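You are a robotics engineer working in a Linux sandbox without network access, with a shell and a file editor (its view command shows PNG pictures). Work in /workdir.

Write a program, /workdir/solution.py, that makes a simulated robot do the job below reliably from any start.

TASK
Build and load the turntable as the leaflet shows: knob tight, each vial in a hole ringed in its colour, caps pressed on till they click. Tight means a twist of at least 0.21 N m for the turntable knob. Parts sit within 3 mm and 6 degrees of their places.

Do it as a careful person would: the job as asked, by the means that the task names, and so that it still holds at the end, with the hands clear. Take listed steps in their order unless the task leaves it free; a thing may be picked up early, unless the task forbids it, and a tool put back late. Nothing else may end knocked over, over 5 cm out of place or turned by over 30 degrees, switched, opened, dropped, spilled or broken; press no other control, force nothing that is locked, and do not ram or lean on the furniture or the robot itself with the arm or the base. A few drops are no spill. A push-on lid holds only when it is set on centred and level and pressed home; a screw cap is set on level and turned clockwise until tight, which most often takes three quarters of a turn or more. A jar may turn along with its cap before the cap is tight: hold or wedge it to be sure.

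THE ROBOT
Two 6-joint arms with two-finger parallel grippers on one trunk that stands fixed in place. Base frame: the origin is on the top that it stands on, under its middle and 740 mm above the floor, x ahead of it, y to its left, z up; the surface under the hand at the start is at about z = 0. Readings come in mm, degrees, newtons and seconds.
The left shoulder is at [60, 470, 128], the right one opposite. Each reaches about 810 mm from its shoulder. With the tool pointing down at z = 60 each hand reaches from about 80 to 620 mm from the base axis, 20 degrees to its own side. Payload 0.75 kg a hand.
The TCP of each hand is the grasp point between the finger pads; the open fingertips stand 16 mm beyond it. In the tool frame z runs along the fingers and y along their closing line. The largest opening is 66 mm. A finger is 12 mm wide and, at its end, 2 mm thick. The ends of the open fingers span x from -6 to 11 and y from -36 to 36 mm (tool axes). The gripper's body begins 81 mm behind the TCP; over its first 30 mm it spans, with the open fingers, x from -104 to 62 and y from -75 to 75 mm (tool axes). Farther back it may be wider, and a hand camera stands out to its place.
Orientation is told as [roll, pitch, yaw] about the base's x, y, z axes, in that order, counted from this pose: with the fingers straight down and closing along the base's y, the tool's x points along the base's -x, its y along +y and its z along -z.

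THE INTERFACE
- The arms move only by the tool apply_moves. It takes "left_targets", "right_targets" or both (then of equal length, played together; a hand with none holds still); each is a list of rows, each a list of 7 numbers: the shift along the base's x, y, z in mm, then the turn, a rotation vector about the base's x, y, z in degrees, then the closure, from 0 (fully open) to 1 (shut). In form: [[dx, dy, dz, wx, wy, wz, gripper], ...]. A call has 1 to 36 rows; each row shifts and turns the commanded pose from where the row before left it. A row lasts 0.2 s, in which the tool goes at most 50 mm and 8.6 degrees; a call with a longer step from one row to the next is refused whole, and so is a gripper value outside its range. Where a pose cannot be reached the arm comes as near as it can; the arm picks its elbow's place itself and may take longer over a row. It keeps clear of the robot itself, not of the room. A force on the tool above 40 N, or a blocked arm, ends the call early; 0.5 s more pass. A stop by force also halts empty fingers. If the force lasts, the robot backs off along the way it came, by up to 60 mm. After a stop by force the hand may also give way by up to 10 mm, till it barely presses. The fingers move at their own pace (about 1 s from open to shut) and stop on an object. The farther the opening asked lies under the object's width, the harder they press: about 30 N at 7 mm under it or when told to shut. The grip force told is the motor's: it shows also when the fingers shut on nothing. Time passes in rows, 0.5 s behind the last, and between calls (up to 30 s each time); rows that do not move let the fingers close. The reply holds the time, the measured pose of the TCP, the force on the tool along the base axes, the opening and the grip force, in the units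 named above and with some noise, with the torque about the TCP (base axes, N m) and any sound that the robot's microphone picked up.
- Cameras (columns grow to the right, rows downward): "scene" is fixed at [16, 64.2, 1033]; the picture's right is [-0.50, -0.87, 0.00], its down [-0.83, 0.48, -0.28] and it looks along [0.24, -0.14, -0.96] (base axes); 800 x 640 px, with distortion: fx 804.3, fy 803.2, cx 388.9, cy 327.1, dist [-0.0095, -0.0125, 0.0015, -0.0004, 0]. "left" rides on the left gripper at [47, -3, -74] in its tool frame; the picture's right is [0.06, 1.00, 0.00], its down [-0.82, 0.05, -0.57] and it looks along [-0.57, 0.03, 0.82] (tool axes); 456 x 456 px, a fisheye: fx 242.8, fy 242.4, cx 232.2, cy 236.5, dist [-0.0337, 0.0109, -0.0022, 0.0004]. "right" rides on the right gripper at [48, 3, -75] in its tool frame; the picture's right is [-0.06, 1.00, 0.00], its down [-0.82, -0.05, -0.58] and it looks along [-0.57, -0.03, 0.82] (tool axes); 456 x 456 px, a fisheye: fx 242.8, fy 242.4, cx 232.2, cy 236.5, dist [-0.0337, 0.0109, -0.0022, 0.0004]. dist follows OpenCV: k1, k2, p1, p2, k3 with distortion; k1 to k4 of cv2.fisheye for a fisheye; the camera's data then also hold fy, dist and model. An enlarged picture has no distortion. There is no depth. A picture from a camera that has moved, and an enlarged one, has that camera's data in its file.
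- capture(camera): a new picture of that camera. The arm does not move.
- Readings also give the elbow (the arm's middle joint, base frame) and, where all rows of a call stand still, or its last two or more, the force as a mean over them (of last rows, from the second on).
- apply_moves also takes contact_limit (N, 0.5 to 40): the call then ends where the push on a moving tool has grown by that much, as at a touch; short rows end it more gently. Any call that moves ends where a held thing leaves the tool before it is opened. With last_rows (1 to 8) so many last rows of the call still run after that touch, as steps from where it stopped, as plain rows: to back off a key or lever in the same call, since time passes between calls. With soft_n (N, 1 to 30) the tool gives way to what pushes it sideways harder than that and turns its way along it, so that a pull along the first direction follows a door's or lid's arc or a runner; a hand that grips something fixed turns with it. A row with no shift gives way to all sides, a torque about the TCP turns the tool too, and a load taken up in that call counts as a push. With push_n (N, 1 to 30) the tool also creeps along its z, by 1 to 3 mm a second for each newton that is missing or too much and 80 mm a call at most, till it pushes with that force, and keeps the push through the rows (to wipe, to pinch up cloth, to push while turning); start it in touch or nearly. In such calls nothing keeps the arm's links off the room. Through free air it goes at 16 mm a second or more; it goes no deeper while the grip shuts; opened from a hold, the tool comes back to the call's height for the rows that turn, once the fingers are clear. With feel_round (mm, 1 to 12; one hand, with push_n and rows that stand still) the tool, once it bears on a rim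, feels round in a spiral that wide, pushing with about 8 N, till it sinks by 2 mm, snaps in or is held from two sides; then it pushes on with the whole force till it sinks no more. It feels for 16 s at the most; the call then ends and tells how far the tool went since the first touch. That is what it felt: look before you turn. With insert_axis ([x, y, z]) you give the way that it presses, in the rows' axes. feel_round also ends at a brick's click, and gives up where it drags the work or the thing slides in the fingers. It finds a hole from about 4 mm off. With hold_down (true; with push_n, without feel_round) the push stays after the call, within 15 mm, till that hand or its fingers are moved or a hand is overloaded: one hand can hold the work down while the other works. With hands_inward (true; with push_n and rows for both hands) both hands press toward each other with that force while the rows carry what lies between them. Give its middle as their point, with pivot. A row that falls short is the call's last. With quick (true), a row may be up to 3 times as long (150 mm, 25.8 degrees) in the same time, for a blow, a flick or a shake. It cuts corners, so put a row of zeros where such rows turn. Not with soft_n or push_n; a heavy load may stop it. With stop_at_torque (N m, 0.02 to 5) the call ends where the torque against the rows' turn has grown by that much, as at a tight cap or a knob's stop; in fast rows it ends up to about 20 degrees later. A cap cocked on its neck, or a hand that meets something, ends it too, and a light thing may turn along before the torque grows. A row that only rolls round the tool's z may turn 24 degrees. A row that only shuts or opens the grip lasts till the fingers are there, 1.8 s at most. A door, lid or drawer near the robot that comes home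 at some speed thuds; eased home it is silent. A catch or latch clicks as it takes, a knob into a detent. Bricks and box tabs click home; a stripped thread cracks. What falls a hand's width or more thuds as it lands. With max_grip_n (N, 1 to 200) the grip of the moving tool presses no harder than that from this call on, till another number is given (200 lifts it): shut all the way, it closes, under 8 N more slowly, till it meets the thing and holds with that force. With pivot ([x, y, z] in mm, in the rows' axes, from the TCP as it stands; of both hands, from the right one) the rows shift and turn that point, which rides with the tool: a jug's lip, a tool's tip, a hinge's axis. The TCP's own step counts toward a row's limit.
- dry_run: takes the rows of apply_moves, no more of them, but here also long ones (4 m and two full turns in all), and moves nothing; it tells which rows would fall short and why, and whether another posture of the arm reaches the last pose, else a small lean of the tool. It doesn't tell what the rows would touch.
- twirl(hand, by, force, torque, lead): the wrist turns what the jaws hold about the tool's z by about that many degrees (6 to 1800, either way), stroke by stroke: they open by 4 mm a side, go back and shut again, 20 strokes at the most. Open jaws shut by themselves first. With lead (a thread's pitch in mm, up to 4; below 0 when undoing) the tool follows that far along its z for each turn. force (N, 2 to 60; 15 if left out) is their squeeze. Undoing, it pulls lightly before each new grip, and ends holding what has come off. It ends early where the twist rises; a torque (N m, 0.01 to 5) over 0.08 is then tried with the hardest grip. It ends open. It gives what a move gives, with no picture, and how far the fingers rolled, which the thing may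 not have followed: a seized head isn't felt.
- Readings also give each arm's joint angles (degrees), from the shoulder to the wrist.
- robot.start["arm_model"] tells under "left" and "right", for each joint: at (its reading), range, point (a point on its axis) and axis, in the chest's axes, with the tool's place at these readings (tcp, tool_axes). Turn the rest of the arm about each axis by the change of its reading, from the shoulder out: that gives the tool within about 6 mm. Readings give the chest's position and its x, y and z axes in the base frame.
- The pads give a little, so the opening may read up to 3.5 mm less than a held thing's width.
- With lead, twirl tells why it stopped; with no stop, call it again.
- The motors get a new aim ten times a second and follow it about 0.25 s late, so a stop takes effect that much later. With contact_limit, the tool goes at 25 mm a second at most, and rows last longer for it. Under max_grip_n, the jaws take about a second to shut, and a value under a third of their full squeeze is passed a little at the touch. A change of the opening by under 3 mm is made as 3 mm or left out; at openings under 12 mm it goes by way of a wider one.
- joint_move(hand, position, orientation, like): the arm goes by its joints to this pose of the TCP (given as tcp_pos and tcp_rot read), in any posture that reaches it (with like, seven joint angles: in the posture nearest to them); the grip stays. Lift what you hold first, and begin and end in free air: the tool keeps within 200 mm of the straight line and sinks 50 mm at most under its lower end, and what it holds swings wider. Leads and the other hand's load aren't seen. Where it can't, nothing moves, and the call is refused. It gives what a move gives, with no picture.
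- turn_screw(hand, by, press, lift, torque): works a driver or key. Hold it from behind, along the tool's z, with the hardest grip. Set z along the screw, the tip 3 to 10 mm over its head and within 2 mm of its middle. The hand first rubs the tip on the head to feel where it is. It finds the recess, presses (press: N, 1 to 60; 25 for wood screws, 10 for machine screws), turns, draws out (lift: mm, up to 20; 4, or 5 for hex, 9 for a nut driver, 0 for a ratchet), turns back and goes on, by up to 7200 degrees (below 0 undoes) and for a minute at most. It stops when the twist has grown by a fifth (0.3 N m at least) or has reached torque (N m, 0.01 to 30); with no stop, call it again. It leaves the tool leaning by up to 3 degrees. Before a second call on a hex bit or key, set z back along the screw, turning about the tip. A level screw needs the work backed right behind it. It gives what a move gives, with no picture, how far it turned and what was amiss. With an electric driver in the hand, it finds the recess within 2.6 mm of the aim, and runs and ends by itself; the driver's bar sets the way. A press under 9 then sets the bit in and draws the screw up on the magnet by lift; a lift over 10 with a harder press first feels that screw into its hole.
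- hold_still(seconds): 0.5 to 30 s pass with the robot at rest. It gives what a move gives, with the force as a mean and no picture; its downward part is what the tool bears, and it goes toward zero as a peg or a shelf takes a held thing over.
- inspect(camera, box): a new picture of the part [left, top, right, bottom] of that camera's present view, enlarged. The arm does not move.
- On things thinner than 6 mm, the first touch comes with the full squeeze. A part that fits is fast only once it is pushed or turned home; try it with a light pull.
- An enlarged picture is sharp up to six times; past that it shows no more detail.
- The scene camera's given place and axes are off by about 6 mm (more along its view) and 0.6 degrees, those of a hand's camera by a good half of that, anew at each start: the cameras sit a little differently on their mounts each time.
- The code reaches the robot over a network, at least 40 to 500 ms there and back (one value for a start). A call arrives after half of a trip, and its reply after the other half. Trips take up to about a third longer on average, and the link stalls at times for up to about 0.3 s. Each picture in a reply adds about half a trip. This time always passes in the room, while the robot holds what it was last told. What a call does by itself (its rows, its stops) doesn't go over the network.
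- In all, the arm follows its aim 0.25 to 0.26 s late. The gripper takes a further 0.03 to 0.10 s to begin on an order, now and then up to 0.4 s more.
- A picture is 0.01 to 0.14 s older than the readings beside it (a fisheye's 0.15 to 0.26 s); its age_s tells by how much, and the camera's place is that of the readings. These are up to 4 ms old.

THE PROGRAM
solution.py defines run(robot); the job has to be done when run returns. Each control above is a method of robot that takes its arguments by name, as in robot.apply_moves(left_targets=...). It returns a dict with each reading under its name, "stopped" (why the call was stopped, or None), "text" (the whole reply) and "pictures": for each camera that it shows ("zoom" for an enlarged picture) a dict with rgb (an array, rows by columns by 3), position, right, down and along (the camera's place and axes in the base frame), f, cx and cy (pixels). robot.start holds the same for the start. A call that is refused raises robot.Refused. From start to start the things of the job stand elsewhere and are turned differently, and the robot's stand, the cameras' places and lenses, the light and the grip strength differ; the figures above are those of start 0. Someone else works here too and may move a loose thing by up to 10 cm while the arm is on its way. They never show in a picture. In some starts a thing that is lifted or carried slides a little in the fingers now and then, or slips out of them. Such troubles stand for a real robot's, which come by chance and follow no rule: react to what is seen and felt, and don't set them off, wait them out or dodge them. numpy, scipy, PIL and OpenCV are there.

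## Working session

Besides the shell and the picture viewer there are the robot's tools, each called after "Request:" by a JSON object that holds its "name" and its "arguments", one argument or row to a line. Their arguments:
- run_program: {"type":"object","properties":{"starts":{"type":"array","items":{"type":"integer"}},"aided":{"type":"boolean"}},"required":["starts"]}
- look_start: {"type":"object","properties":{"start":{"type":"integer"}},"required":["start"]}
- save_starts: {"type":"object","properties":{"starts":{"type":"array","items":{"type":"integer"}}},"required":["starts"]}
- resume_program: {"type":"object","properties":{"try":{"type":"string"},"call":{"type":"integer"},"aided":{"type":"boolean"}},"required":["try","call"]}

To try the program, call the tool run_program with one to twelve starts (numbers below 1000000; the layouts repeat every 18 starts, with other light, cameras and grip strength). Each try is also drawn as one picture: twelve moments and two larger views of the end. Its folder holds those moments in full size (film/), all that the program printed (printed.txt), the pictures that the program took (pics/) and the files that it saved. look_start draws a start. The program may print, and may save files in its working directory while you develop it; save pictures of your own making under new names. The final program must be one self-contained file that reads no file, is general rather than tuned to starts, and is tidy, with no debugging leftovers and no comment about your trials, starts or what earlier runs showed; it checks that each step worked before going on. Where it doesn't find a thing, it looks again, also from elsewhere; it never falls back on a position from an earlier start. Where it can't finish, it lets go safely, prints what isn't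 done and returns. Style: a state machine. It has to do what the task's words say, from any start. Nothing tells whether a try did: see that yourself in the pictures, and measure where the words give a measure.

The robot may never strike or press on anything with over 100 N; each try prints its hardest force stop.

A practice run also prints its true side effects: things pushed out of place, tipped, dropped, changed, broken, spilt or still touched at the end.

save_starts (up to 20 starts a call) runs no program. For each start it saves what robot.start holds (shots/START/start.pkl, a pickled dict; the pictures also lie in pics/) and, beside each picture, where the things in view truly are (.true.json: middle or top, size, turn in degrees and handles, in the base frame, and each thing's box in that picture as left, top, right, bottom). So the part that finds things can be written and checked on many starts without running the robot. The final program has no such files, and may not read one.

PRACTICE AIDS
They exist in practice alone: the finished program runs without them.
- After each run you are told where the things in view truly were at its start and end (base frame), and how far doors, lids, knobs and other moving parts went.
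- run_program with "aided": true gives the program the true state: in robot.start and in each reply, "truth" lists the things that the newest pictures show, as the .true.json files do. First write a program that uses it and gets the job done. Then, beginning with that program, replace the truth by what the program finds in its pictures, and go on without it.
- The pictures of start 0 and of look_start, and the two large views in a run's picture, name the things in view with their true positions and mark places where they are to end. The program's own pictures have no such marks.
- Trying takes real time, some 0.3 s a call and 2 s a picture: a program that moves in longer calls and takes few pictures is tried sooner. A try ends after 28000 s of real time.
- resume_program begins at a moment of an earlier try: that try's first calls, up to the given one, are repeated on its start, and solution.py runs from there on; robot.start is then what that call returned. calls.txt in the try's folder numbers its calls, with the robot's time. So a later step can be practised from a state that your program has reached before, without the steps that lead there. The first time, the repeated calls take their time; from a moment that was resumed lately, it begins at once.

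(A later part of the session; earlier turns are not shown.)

View /workdir/v/a.png

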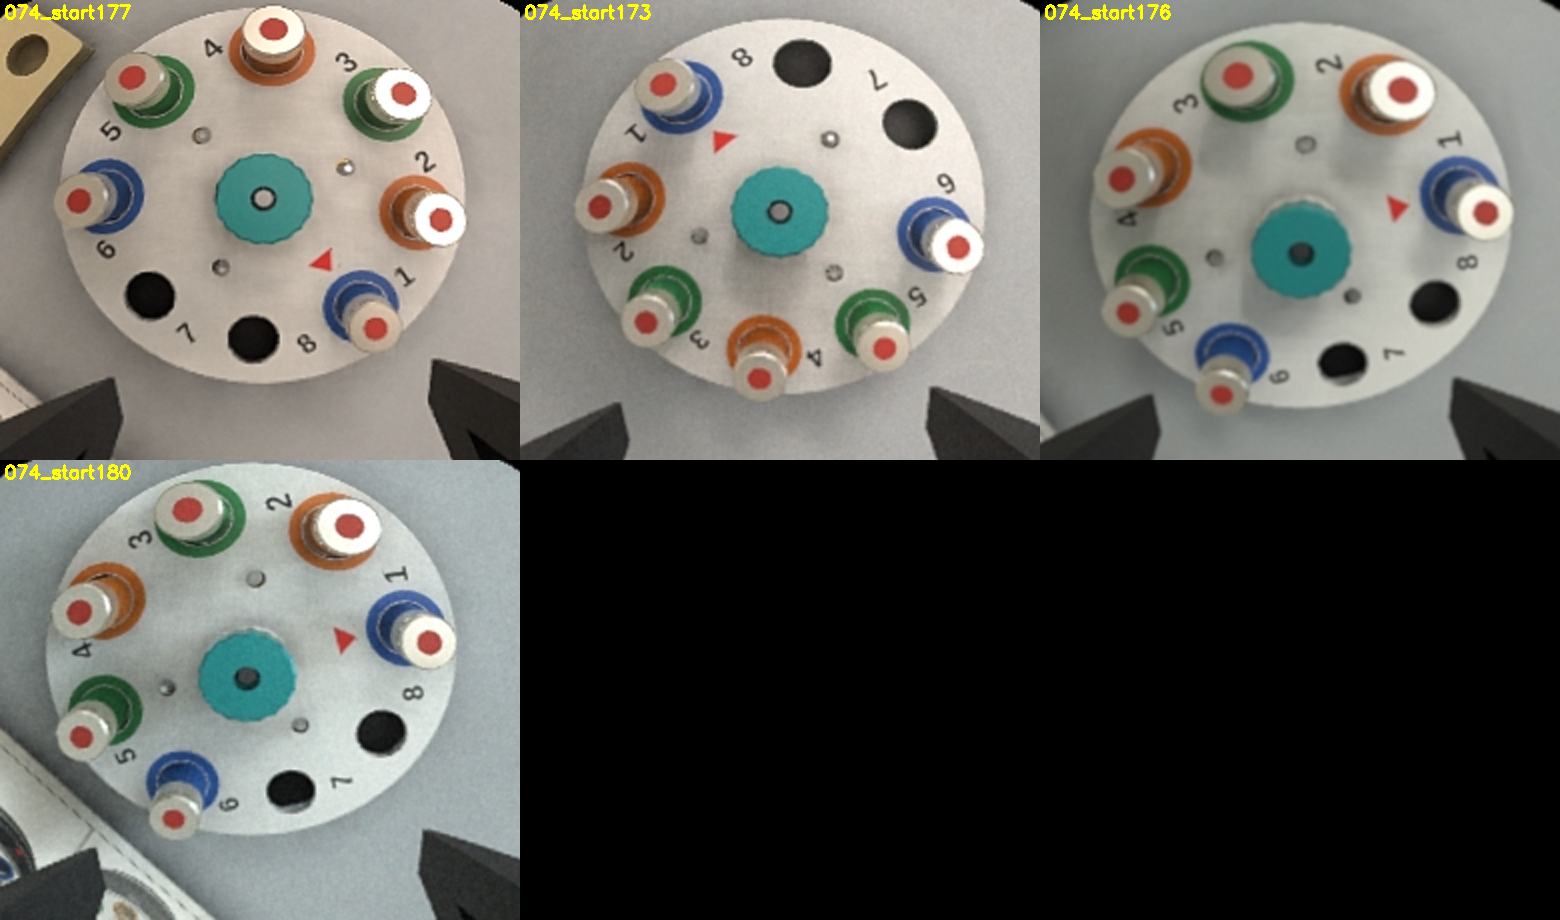

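Request:
{"name": "run_program", "arguments": {
  "starts": [181,182,183,184,185,186,187,188,189,190,191,192]
}}

```text
start 181: the program ran to its end; ended at 1180 s after 663 calls; force stops 0; side effects: none; picture: runs/075_start181/film.png
truly, at the start (base frame, mm): turntable base middle [347.0, -35.0, 35.0], turned -91.0 degrees; brass spacer middle [338.0, 389.0, 8.0], turned 104.0 degrees; brass spacer middle [149.0, 102.0, 8.0], turned -97.0 degrees; brass spacer middle [87.0, 181.0, 8.0], turned -164.0 degrees; hole plate middle [406.0, 209.0, 9.0], turned -94.0 degrees; blue banded vial middle [395.0, 89.0, 23.0], turned -93.0 degrees; orange banded vial middle [164.0, -362.0, 23.0], turned -56.0 degrees; green banded vial middle [474.0, -109.0, 23.0], turned 95.0 degrees; orange banded vial middle [102.0, -71.0, 23.0], turned -141.0 degrees; green banded vial middle [190.0, -128.0, 23.0], turned 161.0 degrees; blue banded vial middle [281.0, -187.0, 23.0], turned 153.0 degrees; turntable knob middle [247.0, 176.0, 8.0], turned -122.0 degrees; snap cap middle [493.0, -215.0, 6.0], turned 155.0 degrees; snap cap middle [462.0, -50.0, 6.0], turned -152.0 degrees; snap cap middle [315.0, -260.0, 6.0], turned 60.0 degrees; snap cap middle [170.0, -68.0, 6.0], turned -163.0 degrees
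truly, at the end (base frame, mm): turntable base middle [347.0, -35.0, 35.0], turned -91.0 degrees; hole plate middle [347.0, -35.0, 49.0], turned -90.0 degrees; blue banded vial middle [285.0, -35.0, 47.0], turned -108.0 degrees; orange banded vial middle [390.0, -79.0, 47.0], turned -58.0 degrees; green banded vial middle [346.0, -96.0, 47.0], turned 109.0 degrees; orange banded vial middle [303.0, -79.0, 47.0], turned 168.0 degrees; green banded vial middle [408.0, -36.0, 47.0], turned 108.0 degrees; blue banded vial middle [391.0, 9.0, 47.0], turned 121.0 degrees; turntable knob middle [347.0, -35.0, 66.0], turned -175.0 degrees; snap cap middle [390.0, -79.0, 67.0], turned -149.0 degrees; snap cap middle [346.0, -96.0, 68.0], turned -77.0 degrees; snap cap middle [303.0, -79.0, 67.0], turned 75.0 degrees; snap cap middle [285.0, -35.0, 67.0], turned 179.0 degrees; snap cap middle [408.0, -36.0, 67.0], turned -159.0 degrees; snap cap middle [392.0, 9.0, 68.0], turned -29.0 degrees; gas inlet tube middle [371.0, 470.0, 54.0], turned -90.0 degrees
The turntable is built and loaded.
calls 663 real 657

start 182: the program ran to its end; ended at 1242 s after 683 calls; force stops 0; side effects: none; picture: runs/075_start182/film.png
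truly, at the start (base frame, mm): turntable base middle [328.0, -25.0, 35.0], turned -4.0 degrees; brass spacer middle [232.0, -155.0, 8.0], turned -70.0 degrees; brass spacer middle [166.0, 45.0, 8.0], turned 168.0 degrees; brass spacer middle [178.0, 270.0, 8.0], turned 179.0 degrees; hole plate middle [337.0, 268.0, 9.0], turned -29.0 degrees; blue banded vial middle [162.0, -86.0, 23.0], turned -87.0 degrees; orange banded vial middle [316.0, -174.0, 23.0], turned -176.0 degrees; green banded vial middle [315.0, -344.0, 23.0], turned 90.0 degrees; orange banded vial middle [162.0, -374.0, 23.0], turned -179.0 degrees; green banded vial middle [631.0, -226.0, 23.0], turned -54.0 degrees; blue banded vial middle [173.0, -231.0, 23.0], turned 45.0 degrees; turntable knob middle [104.0, 134.0, 8.0], turned -85.0 degrees; snap cap middle [194.0, -34.0, 6.0], turned -3.0 degrees; snap cap middle [315.0, -302.0, 6.0], turned -5.0 degrees; snap cap middle [424.0, -143.0, 6.0], turned -19.0 degrees; snap cap middle [113.0, -229.0, 6.0], turned -59.0 degrees
truly, at the end (base frame, mm): turntable base middle [328.0, -26.0, 35.0], turned -5.0 degrees; hole plate middle [328.0, -26.0, 49.0], turned -5.0 degrees; blue banded vial middle [324.0, -88.0, 47.0], turned -108.0 degrees; orange banded vial middle [368.0, -74.0, 47.0], turned -167.0 degrees; green banded vial middle [334.0, 36.0, 47.0], turned 93.0 degrees; orange banded vial middle [376.0, 15.0, 47.0], turned -49.0 degrees; green banded vial middle [390.0, -31.0, 47.0], turned -29.0 degrees; blue banded vial middle [288.0, 21.0, 47.0], turned 43.0 degrees; turntable knob middle [328.0, -26.0, 66.0], turned -113.0 degrees; snap cap middle [324.0, -88.0, 67.0], turned -22.0 degrees; snap cap middle [376.0, 15.0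, 68.0], turned 20.0 degrees; snap cap middle [368.0, -74.0, 67.0], turned -23.0 degrees; snap cap middle [334.0, 36.0, 68.0], turned -79.0 degrees; snap cap middle [288.0, 21.0, 67.0], turned -5.0 degrees; snap cap middle [390.0, -31.0, 67.0], turned 4.0 degrees; rubber septum middle [319.0, 470.0, 35.0], turned -90.0 degrees
The turntable is built and loaded.
calls 683 real 681

start 183: the program ran to its end; ended at 1339 s after 650 calls; force stops 0; side effects: none; picture: runs/075_start183/film.png
truly, at the start (base frame, mm): turntable base middle [281.0, -23.0, 35.0], turned -88.0 degrees; brass spacer middle [222.0, 181.0, 8.0], turned -58.0 degrees; brass spacer middle [-13.0, 128.0, 8.0], turned 43.0 degrees; brass spacer middle [269.0, 99.0, 8.0], turned 136.0 degrees; hole plate middle [352.0, 225.0, 9.0], turned 7.0 degrees; blue banded vial middle [233.0, -186.0, 23.0], turned 134.0 degrees; orange banded vial middle [154.0, 149.0, 23.0], turned -12.0 degrees; green banded vial middle [93.0, -155.0, 23.0], turned -8.0 degrees; orange banded vial middle [366.0, -326.0, 23.0], turned 25.0 degrees; green banded vial middle [418.0, -90.0, 23.0], turned -116.0 degrees; blue banded vial middle [142.0, -138.0, 23.0], turned 133.0 degrees; turntable knob middle [95.0, 284.0, 8.0], turned 117.0 degrees; snap cap middle [544.0, -183.0, 6.0], turned 23.0 degrees; snap cap middle [416.0, 14.0, 6.0], turned -166.0 degrees; snap cap middle [312.0, -321.0, 6.0], turned 160.0 degrees; snap cap middle [50.0, -104.0, 6.0], turned 61.0 degrees
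truly, at the end (base frame, mm): turntable base middle [281.0, -23.0, 35.0], turned -88.0 degrees; hole plate middle [281.0, -23.0, 49.0], turned -88.0 degrees; blue banded vial middle [219.0, -24.0, 47.0], turned 136.0 degrees; orange banded vial middle [239.0, -69.0, 47.0], turned -9.0 degrees; green banded vial middle [343.0, -21.0, 47.0], turned -80.0 degrees; orange banded vial middle [326.0, -64.0, 47.0], turned 41.0 degrees; green banded vial middle [283.0, -85.0, 47.0], turned -99.0 degrees; blue banded vial middle [323.0, 23.0, 47.0], turned 121.0 degrees; turntable knob middle [281.0, -23.0, 66.0], turned 109.0 degrees; snap cap middle [343.0, -21.0, 67.0], turned -156.0 degrees; snap cap middle [239.0, -69.0, 67.0], turned 169.0 degrees; snap cap middle [326.0, -64.0, 67.0], turned 177.0 degrees; snap cap middle [283.0, -85.0, 68.0], turned 138.0 degrees; snap cap middle [219.0, -24.0, 67.0], turned -166.0 degrees; snap cap middle [323.0, 23.0, 68.0], turned -106.0 degrees; gas inlet tube middle [321.0, 520.0, 54.0], turned -90.0 degrees
The turntable is built and loaded.
calls 650 real 691

start 184: the program ran to its end; ended at 479 s after 236 calls; force stops 0; side effects: none; picture: runs/075_start184/film.png
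truly, at the start (base frame, mm): turntable base middle [330.0, -90.0, 35.0], turned -79.0 degrees; brass spacer middle [78.0, -45.0, 8.0], turned 17.0 degrees; brass spacer middle [135.0, -212.0, 8.0], turned 44.0 degrees; brass spacer middle [93.0, 71.0, 8.0], turned -23.0 degrees; hole plate middle [374.0, 106.0, 9.0], turned -89.0 degrees; blue banded vial middle [474.0, -95.0, 23.0], turned 58.0 degrees; orange banded vial middle [589.0, -287.0, 23.0], turned 160.0 degrees; green banded vial middle [291.0, -231.0, 23.0], turned -145.0 degrees; orange banded vial middle [539.0, -276.0, 23.0], turned 164.0 degrees; green banded vial middle [130.0, -110.0, 23.0], turned -5.0 degrees; blue banded vial middle [318.0, -305.0, 23.0], turned 87.0 degrees; turntable knob middle [217.0, 228.0, 8.0], turned -29.0 degrees; snap cap middle [476.0, -49.0, 6.0], turned 106.0 degrees; snap cap middle [276.0, -475.0, 6.0], turned 153.0 degrees; snap cap middle [175.0, -263.0, 6.0], turned -133.0 degrees; snap cap middle [131.0, -306.0, 6.0], turned -155.0 degrees
truly, at the end (base frame, mm): turntable base middle [330.0, -90.0, 35.0], turned -79.0 degrees; brass spacer middle [363.0, -83.0, 32.0], turned 77.0 degrees; brass spacer middle [325.0, -123.0, 32.0], turned 49.0 degrees; hole plate middle [369.0, 109.0, 9.0], turned -87.0 degrees; blue banded vial middle [443.0, -76.0, 23.0], turned -164.0 degrees; orange banded vial middle [589.0, -287.0, 23.0], turned 160.0 degrees; green banded vial middle [291.0, -231.0, 23.0], turned -145.0 degrees; orange banded vial middle [539.0, -276.0, 23.0], turned 164.0 degrees; green banded vial middle [130.0, -110.0, 23.0], turned -5.0 degrees; blue banded vial middle [318.0, -305.0, 23.0], turned 87.0 degrees; turntable knob middle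 [217.0, 228.0, 8.0], turned -29.0 degrees; snap cap middle [422.0, -40.0, 6.0], turned 113.0 degrees; snap cap middle [276.0, -475.0, 6.0], turned 153.0 degrees; snap cap middle [175.0, -263.0, 6.0], turned -133.0 degrees; snap cap middle [131.0, -306.0, 6.0], turned -155.0 degrees; snap cap middle [407.0, -447.0, 6.0], turned 46.0 degrees
relay: no part for the spacer 3 is to be had
relay: no part for the spacer 3 is to be had
Not done: spacer 3, hole plate, knob, vial in hole 1, vial in hole 2, vial in hole 3, vial in hole 4, vial in hole 5, vial in hole 6, cap in hole 1, cap in hole 2, cap in hole 3, cap in hole 4, cap in hole 5, cap in hole 6
calls 236 real 265

start 185: the program ran to its end; ended at 1191 s after 670 calls; force stops 0; side effects: none; picture: runs/075_start185/film.png
truly, at the start (base frame, mm): turntable base middle [343.0, -62.0, 35.0], turned 7.0 degrees; brass spacer middle [206.0, 338.0, 8.0], turned 145.0 degrees; brass spacer middle [454.0, 77.0, 8.0], turned 65.0 degrees; brass spacer middle [254.0, 252.0, 8.0], turned -116.0 degrees; hole plate middle [397.0, 245.0, 9.0], turned -172.0 degrees; blue banded vial middle [355.0, -395.0, 23.0], turned -44.0 degrees; orange banded vial middle [575.0, -161.0, 23.0], turned -58.0 degrees; green banded vial middle [535.0, -206.0, 23.0], turned -58.0 degrees; orange banded vial middle [224.0, -338.0, 23.0], turned -97.0 degrees; green banded vial middle [490.0, -154.0, 23.0], turned -125.0 degrees; blue banded vial middle [269.0, -186.0, 23.0], turned -139.0 degrees; turntable knob middle [192.0, 55.0, 8.0], turned 127.0 degrees; snap cap middle [591.0, -238.0, 6.0], turned 84.0 degrees; snap cap middle [463.0, -24.0, 6.0], turned 77.0 degrees; snap cap middle [146.0, -228.0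, 6.0], turned 27.0 degrees; snap cap middle [185.0, -46.0, 6.0], turned -29.0 degrees
truly, at the end (base frame, mm): turntable base middle [343.0, -63.0, 35.0], turned 5.0 degrees; hole plate middle [344.0, -63.0, 49.0], turned 5.0 degrees; blue banded vial middle [296.0, -23.0, 47.0], turned 5.0 degrees; orange banded vial middle [391.0, -103.0, 47.0], turned -129.0 degrees; green banded vial middle [339.0, -1.0, 47.0], turned -9.0 degrees; orange banded vial middle [384.0, -16.0, 47.0], turned -63.0 degrees; green banded vial middle [405.0, -58.0, 47.0], turned -119.0 degrees; blue banded vial middle [350.0, -125.0, 47.0], turned -135.0 degrees; turntable knob middle [343.0, -63.0, 66.0], turned 79.0 degrees; snap cap middle [391.0, -103.0, 67.0], turned 119.0 degrees; snap cap middle [350.0, -124.0, 68.0], turned 112.0 degrees; snap cap middle [296.0, -23.0, 67.0], turned 31.0 degrees; snap cap middle [405.0, -58.0, 67.0], turned -54.0 degrees; snap cap middle [384.0, -17.0, 68.0], turned -1.0 degrees; snap cap middle [339.0, -1.0, 67.0], turned 115.0 degrees; gas inlet tube middle [371.0, 470.0, 54.0], turned -90.0 degrees
The turntable is built and loaded.
calls 670 real 658

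start 186: the program ran to its end; ended at 1192 s after 667 calls; force stops 0; side effects: none; picture: runs/075_start186/film.png
truly, at the start (base frame, mm): turntable base middle [206.0, -60.0, 35.0], turned -81.0 degrees; brass spacer middle [55.0, 68.0, 8.0], turned 159.0 degrees; brass spacer middle [159.0, 70.0, 8.0], turned 104.0 degrees; hole plate middle [287.0, 191.0, 9.0], turned -90.0 degrees; blue banded vial middle [347.0, -113.0, 23.0], turned -148.0 degrees; orange banded vial middle [192.0, -286.0, 23.0], turned 94.0 degrees; green banded vial middle [418.0, -348.0, 23.0], turned 89.0 degrees; orange banded vial middle [147.0, -308.0, 23.0], turned -5.0 degrees; green banded vial middle [132.0, -362.0, 23.0], turned 36.0 degrees; blue banded vial middle [469.0, -244.0, 23.0], turned 10.0 degrees; turntable knob middle [276.0, 365.0, 8.0], turned 143.0 degrees; snap cap middle [106.0, 117.0, 6.0], turned -23.0 degrees; snap cap middle [332.0, -417.0, 6.0], turned -34.0 degrees; snap cap middle [-17.0, -149.0, 6.0], turned -35.0 degrees; snap cap middle [73.0, -172.0, 6.0], turned -1.0 degrees; snap cap middle [341.0, 75.0, 6.0], turned 39.0 degrees
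truly, at the end (base frame, mm): turntable base middle [206.0, -60.0, 35.0], turned -81.0 degrees; hole plate middle [205.0, -59.0, 49.0], turned -81.0 degrees; blue banded vial middle [144.0, -69.0, 47.0], turned -123.0 degrees; orange banded vial middle [169.0, -110.0, 47.0], turned 120.0 degrees; green banded vial middle [215.0, -120.0, 47.0], turned 144.0 degrees; orange banded vial middle [256.0, -95.0, 47.0], turned 5.0 degrees; green banded vial middle [266.0, -50.0, 47.0], turned 2.0 degrees; blue banded vial middle [242.0, -9.0, 47.0], turned 69.0 degrees; turntable knob middle [206.0, -60.0, 66.0], turned 73.0 degrees; snap cap middle [256.0, -95.0, 67.0], turned -43.0 degrees; snap cap middle [242.0, -9.0, 67.0], turned 22.0 degrees; snap cap middle [266.0, -50.0, 68.0], turned -116.0 degrees; snap cap middle [169.0, -110.0, 67.0], turned -21.0 degrees; snap cap middle [215.0, -120.0, 67.0], turned 48.0 degrees; snap cap middle [144.0, -69.0, 67.0], turned -164.0 degrees; gas inlet tube middle [271.0, 470.0, 54.0], turned -90.0 degrees
The turntable is built and loaded.
calls 667 real 663

start 187: the program ran to its end; ended at 1278 s after 649 calls; force stops 0; side effects: none; picture: runs/075_start187/film.png
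truly, at the start (base frame, mm): turntable base middle [272.0, -77.0, 35.0], turned -97.0 degrees; brass spacer middle [145.0, -89.0, 8.0], turned -69.0 degrees; brass spacer middle [400.0, 5.0, 8.0], turned 17.0 degrees; brass spacer middle [220.0, 54.0, 8.0], turned -113.0 degrees; hole plate middle [346.0, 261.0, 9.0], turned -3.0 degrees; blue banded vial middle [244.0, -419.0, 23.0], turned 33.0 degrees; orange banded vial middle [410.0, -64.0, 23.0], turned 107.0 degrees; green banded vial middle [117.0, -217.0, 23.0], turned -95.0 degrees; orange banded vial middle [285.0, -210.0, 23.0], turned -83.0 degrees; green banded vial middle [74.0, -311.0, 23.0], turned 132.0 degrees; blue banded vial middle [211.0, -353.0, 23.0], turned 166.0 degrees; turntable knob middle [144.0, 239.0, 8.0], turned 87.0 degrees; snap cap middle [80.0, 45.0, 6.0], turned -168.0 degrees; snap cap middle [182.0, -225.0, 6.0], turned 121.0 degrees; snap cap middle [185.0, -441.0, 6.0], turned -65.0 degrees; snap cap middle [467.0, -315.0, 6.0], turned -29.0 degrees
truly, at the end (base frame, mm): turntable base middle [277.0, -84.0, 35.0], turned -106.0 degrees; hole plate middle [277.0, -84.0, 49.0], turned -105.0 degrees; blue banded vial middle [331.0, -53.0, 47.0], turned 76.0 degrees; orange banded vial middle [308.0, -138.0, 47.0], turned 121.0 degrees; green banded vial middle [260.0, -144.0, 47.0], turned -111.0 degrees; orange banded vial middle [223.0, -115.0, 47.0], turned -70.0 degrees; green banded vial middle [337.0, -101.0, 47.0], turned 56.0 degrees; blue banded vial middle [218.0, -68.0, 47.0], turned -166.0 degrees; turntable knob middle [277.0, -84.0, 66.0], turned 37.0 degrees; snap cap middle [337.0, -101.0, 67.0], turned -168.0 degrees; snap cap middle [218.0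, -68.0, 67.0], turned 136.0 degrees; snap cap middle [331.0, -53.0, 67.0], turned -21.0 degrees; snap cap middle [308.0, -138.0, 67.0], turned 29.0 degrees; snap cap middle [223.0, -115.0, 67.0], turned 85.0 degrees; snap cap middle [260.0, -144.0, 68.0], turned -76.0 degrees; gas inlet tube middle [321.0, 420.0, 54.0], turned -90.0 degrees
The turntable is built and loaded.
calls 649 real 670

start 188: the program ran to its end; ended at 1142 s after 636 calls; force stops 0; side effects: none; picture: runs/075_start188/film.png
truly, at the start (base frame, mm): turntable base middle [350.0, -49.0, 35.0], turned -91.0 degrees; brass spacer middle [301.0, -243.0, 8.0], turned -44.0 degrees; brass spacer middle [388.0, 61.0, 8.0], turned -51.0 degrees; brass spacer middle [411.0, 104.0, 8.0], turned -122.0 degrees; hole plate middle [289.0, 265.0, 9.0], turned -14.0 degrees; blue banded vial middle [487.0, -60.0, 23.0], turned -156.0 degrees; orange banded vial middle [62.0, -310.0, 23.0], turned -57.0 degrees; green banded vial middle [482.0, -203.0, 23.0], turned -92.0 degrees; orange banded vial middle [48.0, -243.0, 23.0], turned 77.0 degrees; green banded vial middle [207.0, -272.0, 23.0], turned -82.0 degrees; blue banded vial middle [215.0, 77.0, 23.0], turned -56.0 degrees; turntable knob middle [130.0, 91.0, 8.0], turned 80.0 degrees; snap cap middle [285.0, -178.0, 6.0], turned -51.0 degrees; snap cap middle [303.0, -423.0, 6.0], turned -87.0 degrees; snap cap middle [112.0, -86.0, 6.0], turned 58.0 degrees; snap cap middle [463.0, 84.0, 6.0], turned -137.0 degrees
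truly, at the end (base frame, mm): turntable base middle [351.0, -50.0, 35.0], turned -91.0 degrees; hole plate middle [351.0, -50.0, 49.0], turned -90.0 degrees; blue banded vial middle [394.0, -5.0, 47.0], turned -170.0 degrees; orange banded vial middle [307.0, -94.0, 47.0], turned -116.0 degrees; green banded vial middle [412.0, -49.0, 47.0], turned -106.0 degrees; orange banded vial middle [394.0, -94.0, 47.0], turned 32.0 degrees; green banded vial middle [351.0, -112.0, 47.0], turned -82.0 degrees; blue banded vial middle [289.0, -51.0, 47.0], turned -72.0 degrees; turntable knob middle [351.0, -50.0, 66.0], turned 34.0 degrees; snap cap middle [289.0, -51.0, 67.0], turned -48.0 degrees; snap cap middle [412.0, -49.0, 67.0], turned -59.0 degrees; snap cap middle [307.0, -94.0, 67.0], turned 30.0 degrees; snap cap middle [351.0, -112.0, 67.0], turned -152.0 degrees; snap cap middle [394.0, -5.0, 68.0], turned 32.0 degrees; snap cap middle [394.0, -94.0, 67.0], turned 52.0 degrees; gas inlet tube middle [371.0, 470.0, 54.0], turned -90.0 degrees
fetch: the fingers missed the cap
The turntable is built and loaded.
calls 636 real 646

start 189: the program ran to its end; ended at 1217 s after 681 calls; force stops 0; side effects: none; picture: runs/075_start189/film.png
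truly, at the start (base frame, mm): turntable base middle [310.0, -17.0, 35.0], turned 104.0 degrees; brass spacer middle [114.0, 60.0, 8.0], turned -151.0 degrees; brass spacer middle [121.0, 112.0, 8.0], turned 144.0 degrees; brass spacer middle [118.0, -52.0, 8.0], turned -78.0 degrees; hole plate middle [359.0, 244.0, 9.0], turned 88.0 degrees; blue banded vial middle [475.0, 53.0, 23.0], turned -123.0 degrees; orange banded vial middle [445.0, 108.0, 23.0], turned 168.0 degrees; green banded vial middle [379.0, -424.0, 23.0], turned -108.0 degrees; orange banded vial middle [150.0, -159.0, 23.0], turned 129.0 degrees; green banded vial middle [156.0, -115.0, 23.0], turned 141.0 degrees; blue banded vial middle [311.0, -201.0, 23.0], turned -4.0 degrees; turntable knob middle [231.0, 135.0, 8.0], turned -147.0 degrees; snap cap middle [261.0, -374.0, 6.0], turned -57.0 degrees; snap cap middle [556.0, -245.0, 6.0], turned -51.0 degrees; snap cap middle [318.0, -251.0, 6.0], turned 137.0 degrees; snap cap middle [156.0, -247.0, 6.0], turned -27.0 degrees
truly, at the end (base frame, mm): turntable base middle [309.0, -16.0, 35.0], turned 104.0 degrees; brass spacer middle [277.0, -24.0, 32.0], turned 97.0 degrees; hole plate middle [309.0, -16.0, 49.0], turned 104.0 degrees; blue banded vial middle [369.0, -1.0, 47.0], turned -142.0 degrees; orange banded vial middle [342.0, 38.0, 47.0], turned 152.0 degrees; green banded vial middle [249.0, -30.0, 47.0], turned -80.0 degrees; orange banded vial middle [256.0, 17.0, 47.0], turned 126.0 degrees; green banded vial middle [295.0, 45.0, 47.0], turned 153.0 degrees; blue banded vial middle [277.0, -68.0, 47.0], turned -6.0 degrees; turntable knob middle [309.0, -16.0, 66.0], turned -167.0 degrees; snap cap middle [249.0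, -30.0, 67.0], turned -12.0 degrees; snap cap middle [277.0, -68.0, 67.0], turned -9.0 degrees; snap cap middle [369.0, -1.0, 68.0], turned 151.0 degrees; snap cap middle [295.0, 45.0, 67.0], turned -32.0 degrees; snap cap middle [342.0, 38.0, 67.0], turned -82.0 degrees; snap cap middle [256.0, 17.0, 67.0], turned -76.0 degrees
The turntable is built and loaded.
calls 681 real 646

start 190: the program ran to its end; ended at 1394 s after 656 calls; force stops 0; side effects: none; picture: runs/075_start190/film.png
truly, at the start (base frame, mm): turntable base middle [350.0, -136.0, 35.0], turned -98.0 degrees; brass spacer middle [217.0, 118.0, 8.0], turned 108.0 degrees; brass spacer middle [83.0, 27.0, 8.0], turned 3.0 degrees; brass spacer middle [271.0, 87.0, 8.0], turned -177.0 degrees; hole plate middle [405.0, 126.0, 9.0], turned -98.0 degrees; blue banded vial middle [578.0, -331.0, 23.0], turned 143.0 degrees; orange banded vial middle [156.0, -157.0, 23.0], turned 77.0 degrees; green banded vial middle [307.0, -400.0, 23.0], turned 154.0 degrees; orange banded vial middle [301.0, -476.0, 23.0], turned -63.0 degrees; green banded vial middle [322.0, -295.0, 23.0], turned -120.0 degrees; blue banded vial middle [491.0, -39.0, 23.0], turned -51.0 degrees; turntable knob middle [246.0, 33.0, 8.0], turned -140.0 degrees; snap cap middle [255.0, -318.0, 6.0], turned -80.0 degrees; snap cap middle [516.0, -403.0, 6.0], turned 93.0 degrees; snap cap middle [206.0, -269.0, 6.0], turned -141.0 degrees; snap cap middle [251.0, -432.0, 6.0], turned -144.0 degrees
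truly, at the end (base frame, mm): turntable base middle [350.0, -136.0, 35.0], turned -98.0 degrees; brass spacer middle [383.0, -141.0, 32.0], turned 14.0 degrees; brass spacer middle [343.0, -103.0, 32.0], turned 41.0 degrees; hole plate middle [350.0, -136.0, 49.0], turned -98.0 degrees; blue banded vial middle [400.0, -99.0, 47.0], turned 165.0 degrees; orange banded vial middle [301.0, -174.0, 47.0], turned 70.0 degrees; green banded vial middle [412.0, -145.0, 47.0], turned 161.0 degrees; orange banded vial middle [387.0, -185.0, 47.0], turned -27.0 degrees; green banded vial middle [341.0, -197.0, 47.0], turned -99.0 degrees; blue banded vial middle [290.0, -127.0, 47.0], turned -46.0 degrees; turntable knob middle [350.0, -136.0, 66.0], turned 176.0 degrees; snap cap middle [341.0, -197.0, 67.0], turned -73.0 degrees; snap cap middle [387.0, -185.0, 67.0], turned 115.0 degrees; snap cap middle [301.0, -174.0, 68.0], turned -148.0 degrees; snap cap middle [412.0, -145.0, 67.0], turned -109.0 degrees; snap cap middle [400.0, -99.0, 68.0], turned -179.0 degrees
The turntable is built and loaded.
calls 656 real 703

start 191: the program ran to its end; ended at 318 s after 158 calls; force stops 0; side effects: none; picture: runs/075_start191/film.png
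truly, at the start (base frame, mm): turntable base middle [274.0, -37.0, 35.0], turned 7.0 degrees; brass spacer middle [95.0, -52.0, 8.0], turned -152.0 degrees; brass spacer middle [416.0, -21.0, 8.0], turned 121.0 degrees; brass spacer middle [96.0, 305.0, 8.0], turned 142.0 degrees; hole plate middle [366.0, 192.0, 9.0], turned -59.0 degrees; blue banded vial middle [416.0, -142.0, 23.0], turned -85.0 degrees; orange banded vial middle [188.0, -335.0, 23.0], turned 62.0 degrees; green banded vial middle [554.0, -229.0, 23.0], turned -1.0 degrees; orange banded vial middle [269.0, -301.0, 23.0], turned 24.0 degrees; green banded vial middle [112.0, -108.0, 23.0], turned -104.0 degrees; blue banded vial middle [330.0, -375.0, 23.0], turned 28.0 degrees; turntable knob middle [123.0, 42.0, 8.0], turned -136.0 degrees; snap cap middle [563.0, -343.0, 6.0], turned 11.0 degrees; snap cap middle [277.0, -227.0, 6.0], turned -44.0 degrees; snap cap middle [457.0, -14.0, 6.0], turned 88.0 degrees; snap cap middle [320.0, -256.0, 6.0], turned -179.0 degrees
truly, at the end (base frame, mm): turntable base middle [274.0, -37.0, 35.0], turned 7.0 degrees; brass spacer middle [270.0, -4.0, 32.0], turned -93.0 degrees; brass spacer middle [308.0, -44.0, 32.0], turned 57.0 degrees; brass spacer middle [89.0, 354.0, 6.0], turned -98.0 degrees; hole plate middle [366.0, 192.0, 9.0], turned -59.0 degrees; blue banded vial middle [416.0, -142.0, 23.0], turned -85.0 degrees; orange banded vial middle [188.0, -335.0, 23.0], turned 62.0 degrees; green banded vial middle [554.0, -229.0, 23.0], turned -1.0 degrees; orange banded vial middle [269.0, -301.0, 23.0], turned 24.0 degrees; green banded vial middle [112.0, -108.0, 23.0], turned -104.0 degrees; blue banded vial middle [330.0, -375.0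, 23.0], turned 28.0 degrees; turntable knob middle [123.0, 42.0, 8.0], turned -136.0 degrees; snap cap middle [563.0, -343.0, 6.0], turned 11.0 degrees; snap cap middle [277.0, -227.0, 6.0], turned -44.0 degrees; snap cap middle [457.0, -14.0, 6.0], turned 88.0 degrees; snap cap middle [320.0, -256.0, 6.0], turned -179.0 degrees
fetch: the spacer is not where it was
place: the left arm did not arrive (stopped in row 11 (left hand): the held thing left the tool; the commanded pose is now the measured one)
relay: no part for the spacer 3 is to be had
relay: no part for the spacer 3 is to be had
Not done: spacer 3, hole plate, knob, vial in hole 1, vial in hole 2, vial in hole 3, vial in hole 4, vial in hole 5, vial in hole 6, cap in hole 1, cap in hole 2, cap in hole 3, cap in hole 4, cap in hole 5, cap in hole 6
calls 158 real 169

start 192: the program ran to its end; ended at 1308 s after 691 calls; force stops 0; side effects: none; picture: runs/075_start192/film.png
truly, at the start (base frame, mm): turntable base middle [355.0, 5.0, 35.0], turned 124.0 degrees; brass spacer middle [209.0, 82.0, 8.0], turned -38.0 degrees; brass spacer middle [321.0, -244.0, 8.0], turned -63.0 degrees; brass spacer middle [76.0, 218.0, 8.0], turned 166.0 degrees; hole plate middle [379.0, 230.0, 9.0], turned 172.0 degrees; blue banded vial middle [305.0, -306.0, 23.0], turned 32.0 degrees; orange banded vial middle [307.0, -381.0, 23.0], turned 6.0 degrees; green banded vial middle [260.0, -225.0, 23.0], turned -74.0 degrees; orange banded vial middle [366.0, -436.0, 23.0], turned 30.0 degrees; green banded vial middle [418.0, -358.0, 23.0], turned 62.0 degrees; blue banded vial middle [146.0, -137.0, 23.0], turned 170.0 degrees; turntable knob middle [193.0, 184.0, 8.0], turned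 133.0 degrees; snap cap middle [543.0, -293.0, 6.0], turned -149.0 degrees; snap cap middle [428.0, -143.0, 6.0], turned -58.0 degrees; snap cap middle [160.0, -256.0, 6.0], turned -148.0 degrees; snap cap middle [170.0, -25.0, 6.0], turned 99.0 degrees
truly, at the end (base frame, mm): turntable base middle [354.0, 5.0, 35.0], turned 123.0 degrees; brass spacer middle [326.0, -13.0, 32.0], turned -83.0 degrees; brass spacer middle [381.0, -15.0, 32.0], turned -153.0 degrees; hole plate middle [355.0, 5.0, 49.0], turned 122.0 degrees; blue banded vial middle [341.0, -56.0, 47.0], turned 64.0 degrees; orange banded vial middle [368.0, 65.0, 47.0], turned 52.0 degrees; green banded vial middle [322.0, 58.0, 47.0], turned -26.0 degrees; orange banded vial middle [294.0, 18.0, 47.0], turned 92.0 degrees; green banded vial middle [303.0, -28.0, 47.0], turned 78.0 degrees; blue banded vial middle [408.0, 39.0, 47.0], turned 142.0 degrees; turntable knob middle [354.0, 5.0, 66.0], turned 114.0 degrees; snap cap middle [303.0, -28.0, 67.0], turned -102.0 degrees; snap cap middle [408.0, 39.0, 67.0], turned -88.0 degrees; snap cap middle [322.0, 58.0, 67.0], turned -145.0 degrees; snap cap middle [368.0, 66.0, 68.0], turned 116.0 degrees; snap cap middle [294.0, 18.0, 68.0], turned -89.0 degrees
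The turntable is built and loaded.
calls 691 real 677
```

```bash
cd /workdir; grep -v "align\|settle" runs/075_start184/dbg.txt | cut -c1-140 | awk 'NR<50 || /TROUBLE|==|search|state/' | head -80; echo; grep -v "align\|settle" runs/075_start191/dbg.txt | tail -22 | cut -c1-140
```

```text
[0] state find_discs
[8] state calibrate
[31] cal [(6, array([-0.2, -0.0, -0.0, -1.3,  0.9, -1.0])), (5, array([ 0.3, -0.2, -0.1,  1.0, -1.3, -1.5]))]
[31] state survey
[34] corner None
[36] corner None
[38] corner None
[65] found {'spacer': 2, 'plate': 1, 'knob': 0, 'cap': 6, 'blue': 2, 'green': 2, 'orange': 2}
[65] state search
[65] search 0 ['spacer', 'knob'] None
[65] state search
[65] search 1 ['spacer', 'knob'] None
[84] examine spacer [ 436.9 -241.3    9.0] 1 0.14 88 [ 431.1 -242.7   -0.0] 71.46
[85] examine spacer [ 384.4 -239.6    9.0] 1 0.19 88 [ 374.1 -229.3    0.0] 152.24
[86] examine spacer [ 436.5 -296.0    9.0] 1 0.15 88 [ 436.6 -293.5    0.0] 19.15
[87] examine spacer [ 384.9 -293.1    9.0] 1 0.15 88 [ 375.0 -289.9   -0.0] 151.16
[88] examine spacer [ 398.5 -309.6    9.0] 1 0.09 64 [ 390.9 -302.4   -0.0] 54.55
[89] examine spacer [ 445.9 -364.5    9.0] 1 0.45 62 [ 448.6 -365.2    0.0] 90.26
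[92] examine spacer [ 448.7 -312.8    9.0] 1 0.2 83 [ 448.7 -310.8    0.0] 90.28
[93] examine spacer [ 434.5 -316.4    9.0] 1 0.09 88 [ 442.6 -326.3   -0.1] 75.74
[94] examine spacer [ 385.9 -342.5    9.0] 1 0.12 88 [ 384.7 -339.7    0.0] -0.52
[99] examine spacer [ 394.2 -243.8    9.0] 1 0.14 88 [ 389.4 -245.2   -0.0] 157.92
[104] state search
[104] search 2 ['spacer', 'knob'] None
[110] examine spacer [ 446.0 -350.2    9.0] 1 0.15 88 [ 451.6 -350.9    0.0] 84.4
[111] examine spacer [ 394.4 -349.5    9.0] 1 0.19 88 [ 393.9 -348.9   -0.1] 154.59
[112] examine spacer [ 373.5 -353.6    9.0] 1 0.19 88 [ 375.9 -353.8   -0.0] 7.84
[119] examine spacer [ 428.8 -305.5    9.0] 1 0.11 88 [ 434.7 -299.7   -0.0] 52.54
[120] examine spacer [ 441.8 -299.1    9.0] 1 0.14 88 [ 433.9 -299.4    0.0] 74.56
[121] examine spacer [ 389.8 -300.3    9.0] 1 0.16 88 [ 394.1 -298.4   -0.1] 15.48
[122] examine spacer [ 419.9 -269.1    9.0] 1 0.14 88 [ 426.9 -261.0    0.0] 47.24
[141] state search
[141] search 3 ['spacer', 'knob'] None
[148] examine spacer [ 445.4 -291.6    9.0] 1 0.12 88 [ 443.9 -285.3    0.1] 5.63
[149] examine spacer [ 445.3 -345.7    9.0] 1 0.15 88 [ 444.0 -340.6    0.0] 172.88
[154] examine spacer [ 434.3 -340.2    9.0] 1 0.14 88 [ 430.7 -336.0    0.1] 8.51
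[155] examine spacer [ 421.7 -369.8    9.0] 1 0.16 88 [ 417.2 -367.4    0.1] 176.16
[160] examine spacer [ 433.0 -305.4    9.0] 1 0.12 88 [ 432.6 -310.5    0.1] 169.34
[161] examine spacer [ 432.8 -360.4    9.0] 1 0.14 88 [ 427.0 -362.6    0.1] 115.98
[177] == spacer 1 right 0.0 0.04 [ 138.0 -210.3   -0.0]
[179] turntable [ 0.0  0.5 -0.1] [ 0.2 -0.2 -0.5] 0.92 146
[182] locate spacer [-0.1  0.5  0.1] 0.88 88
[186] gripped 12.3 25.8
[189] turntable [ 0.5 -0.7  0.5] [-0.3  0.0  0.6] 0.98 99
[192] hold [-0.2 -0.7 -0.0] [0.2 0.7 0.0] 0.96 54
[192] turntable [0.3 0.1 0.1] [-0.0 -0.1 -0.2] 0.93 94
[201] entry [-1.5  0.1 22.3]  [ 0.1 -0.6  1.7]
[202] bear [-0.9 -0.5 -0.3]  [-3.4 -4.0 12.1] 
[204] state check_seat
[206] == spacer 2 right 27.0 5.76 [ 79.1 -43.4  -0.0]
[229] state check_seat
[231] state relay
[231] TROUBLE no part for the spacer 3 is to be had   
[231] state recover
[233] state relay
[233] TROUBLE no part for the spacer 3 is to be had   
[233] state recover
[235] state review
[235] state finish

[127] == spacer 3 left 10.0 0.62 [ 89.8 304.2  -0.0]
[130] turntable [ 0.2 -0.4  0.2] [-0.2  0.4 -0.0] 0.98 146
[133] examine spacer [ 89.8 304.2   8.0] 0 0.0 88 [ 89.8 304.2   0.0] 0.0
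[133] TROUBLE the spacer is not where it was   
[133] state recover
[135] == spacer 3 left 10.0 3.73 [ 40.8 332.6  -0.0]
[137] turntable [-0.4  0.6 -0.3] [ 0.0  0.2 -0.6] 0.97 146
[140] locate spacer [ 0.2 -0.4  0.2] 0.82 88
[144] gripped 12.2 26.7
[146] TROUBLE the left arm did not arrive (stopped in row 11: the held thing left the tool) stopped in row 11: the held thing left the tool 
[146] state recover
[148] state search
[148] search 0 ['spacer'] [ 71.0 179.6   0.0]
[153] examine spacer [ 82.3 352.7   9.0] 1 0.86 64 [ 82.6 352.9  -0.2] -8.07
[153] state relay
[153] TROUBLE no part for the spacer 3 is to be had   
[153] state recover
[155] state relay
[155] TROUBLE no part for the spacer 3 is to be had   
[155] state recover
[157] state review
[157] state finish
```

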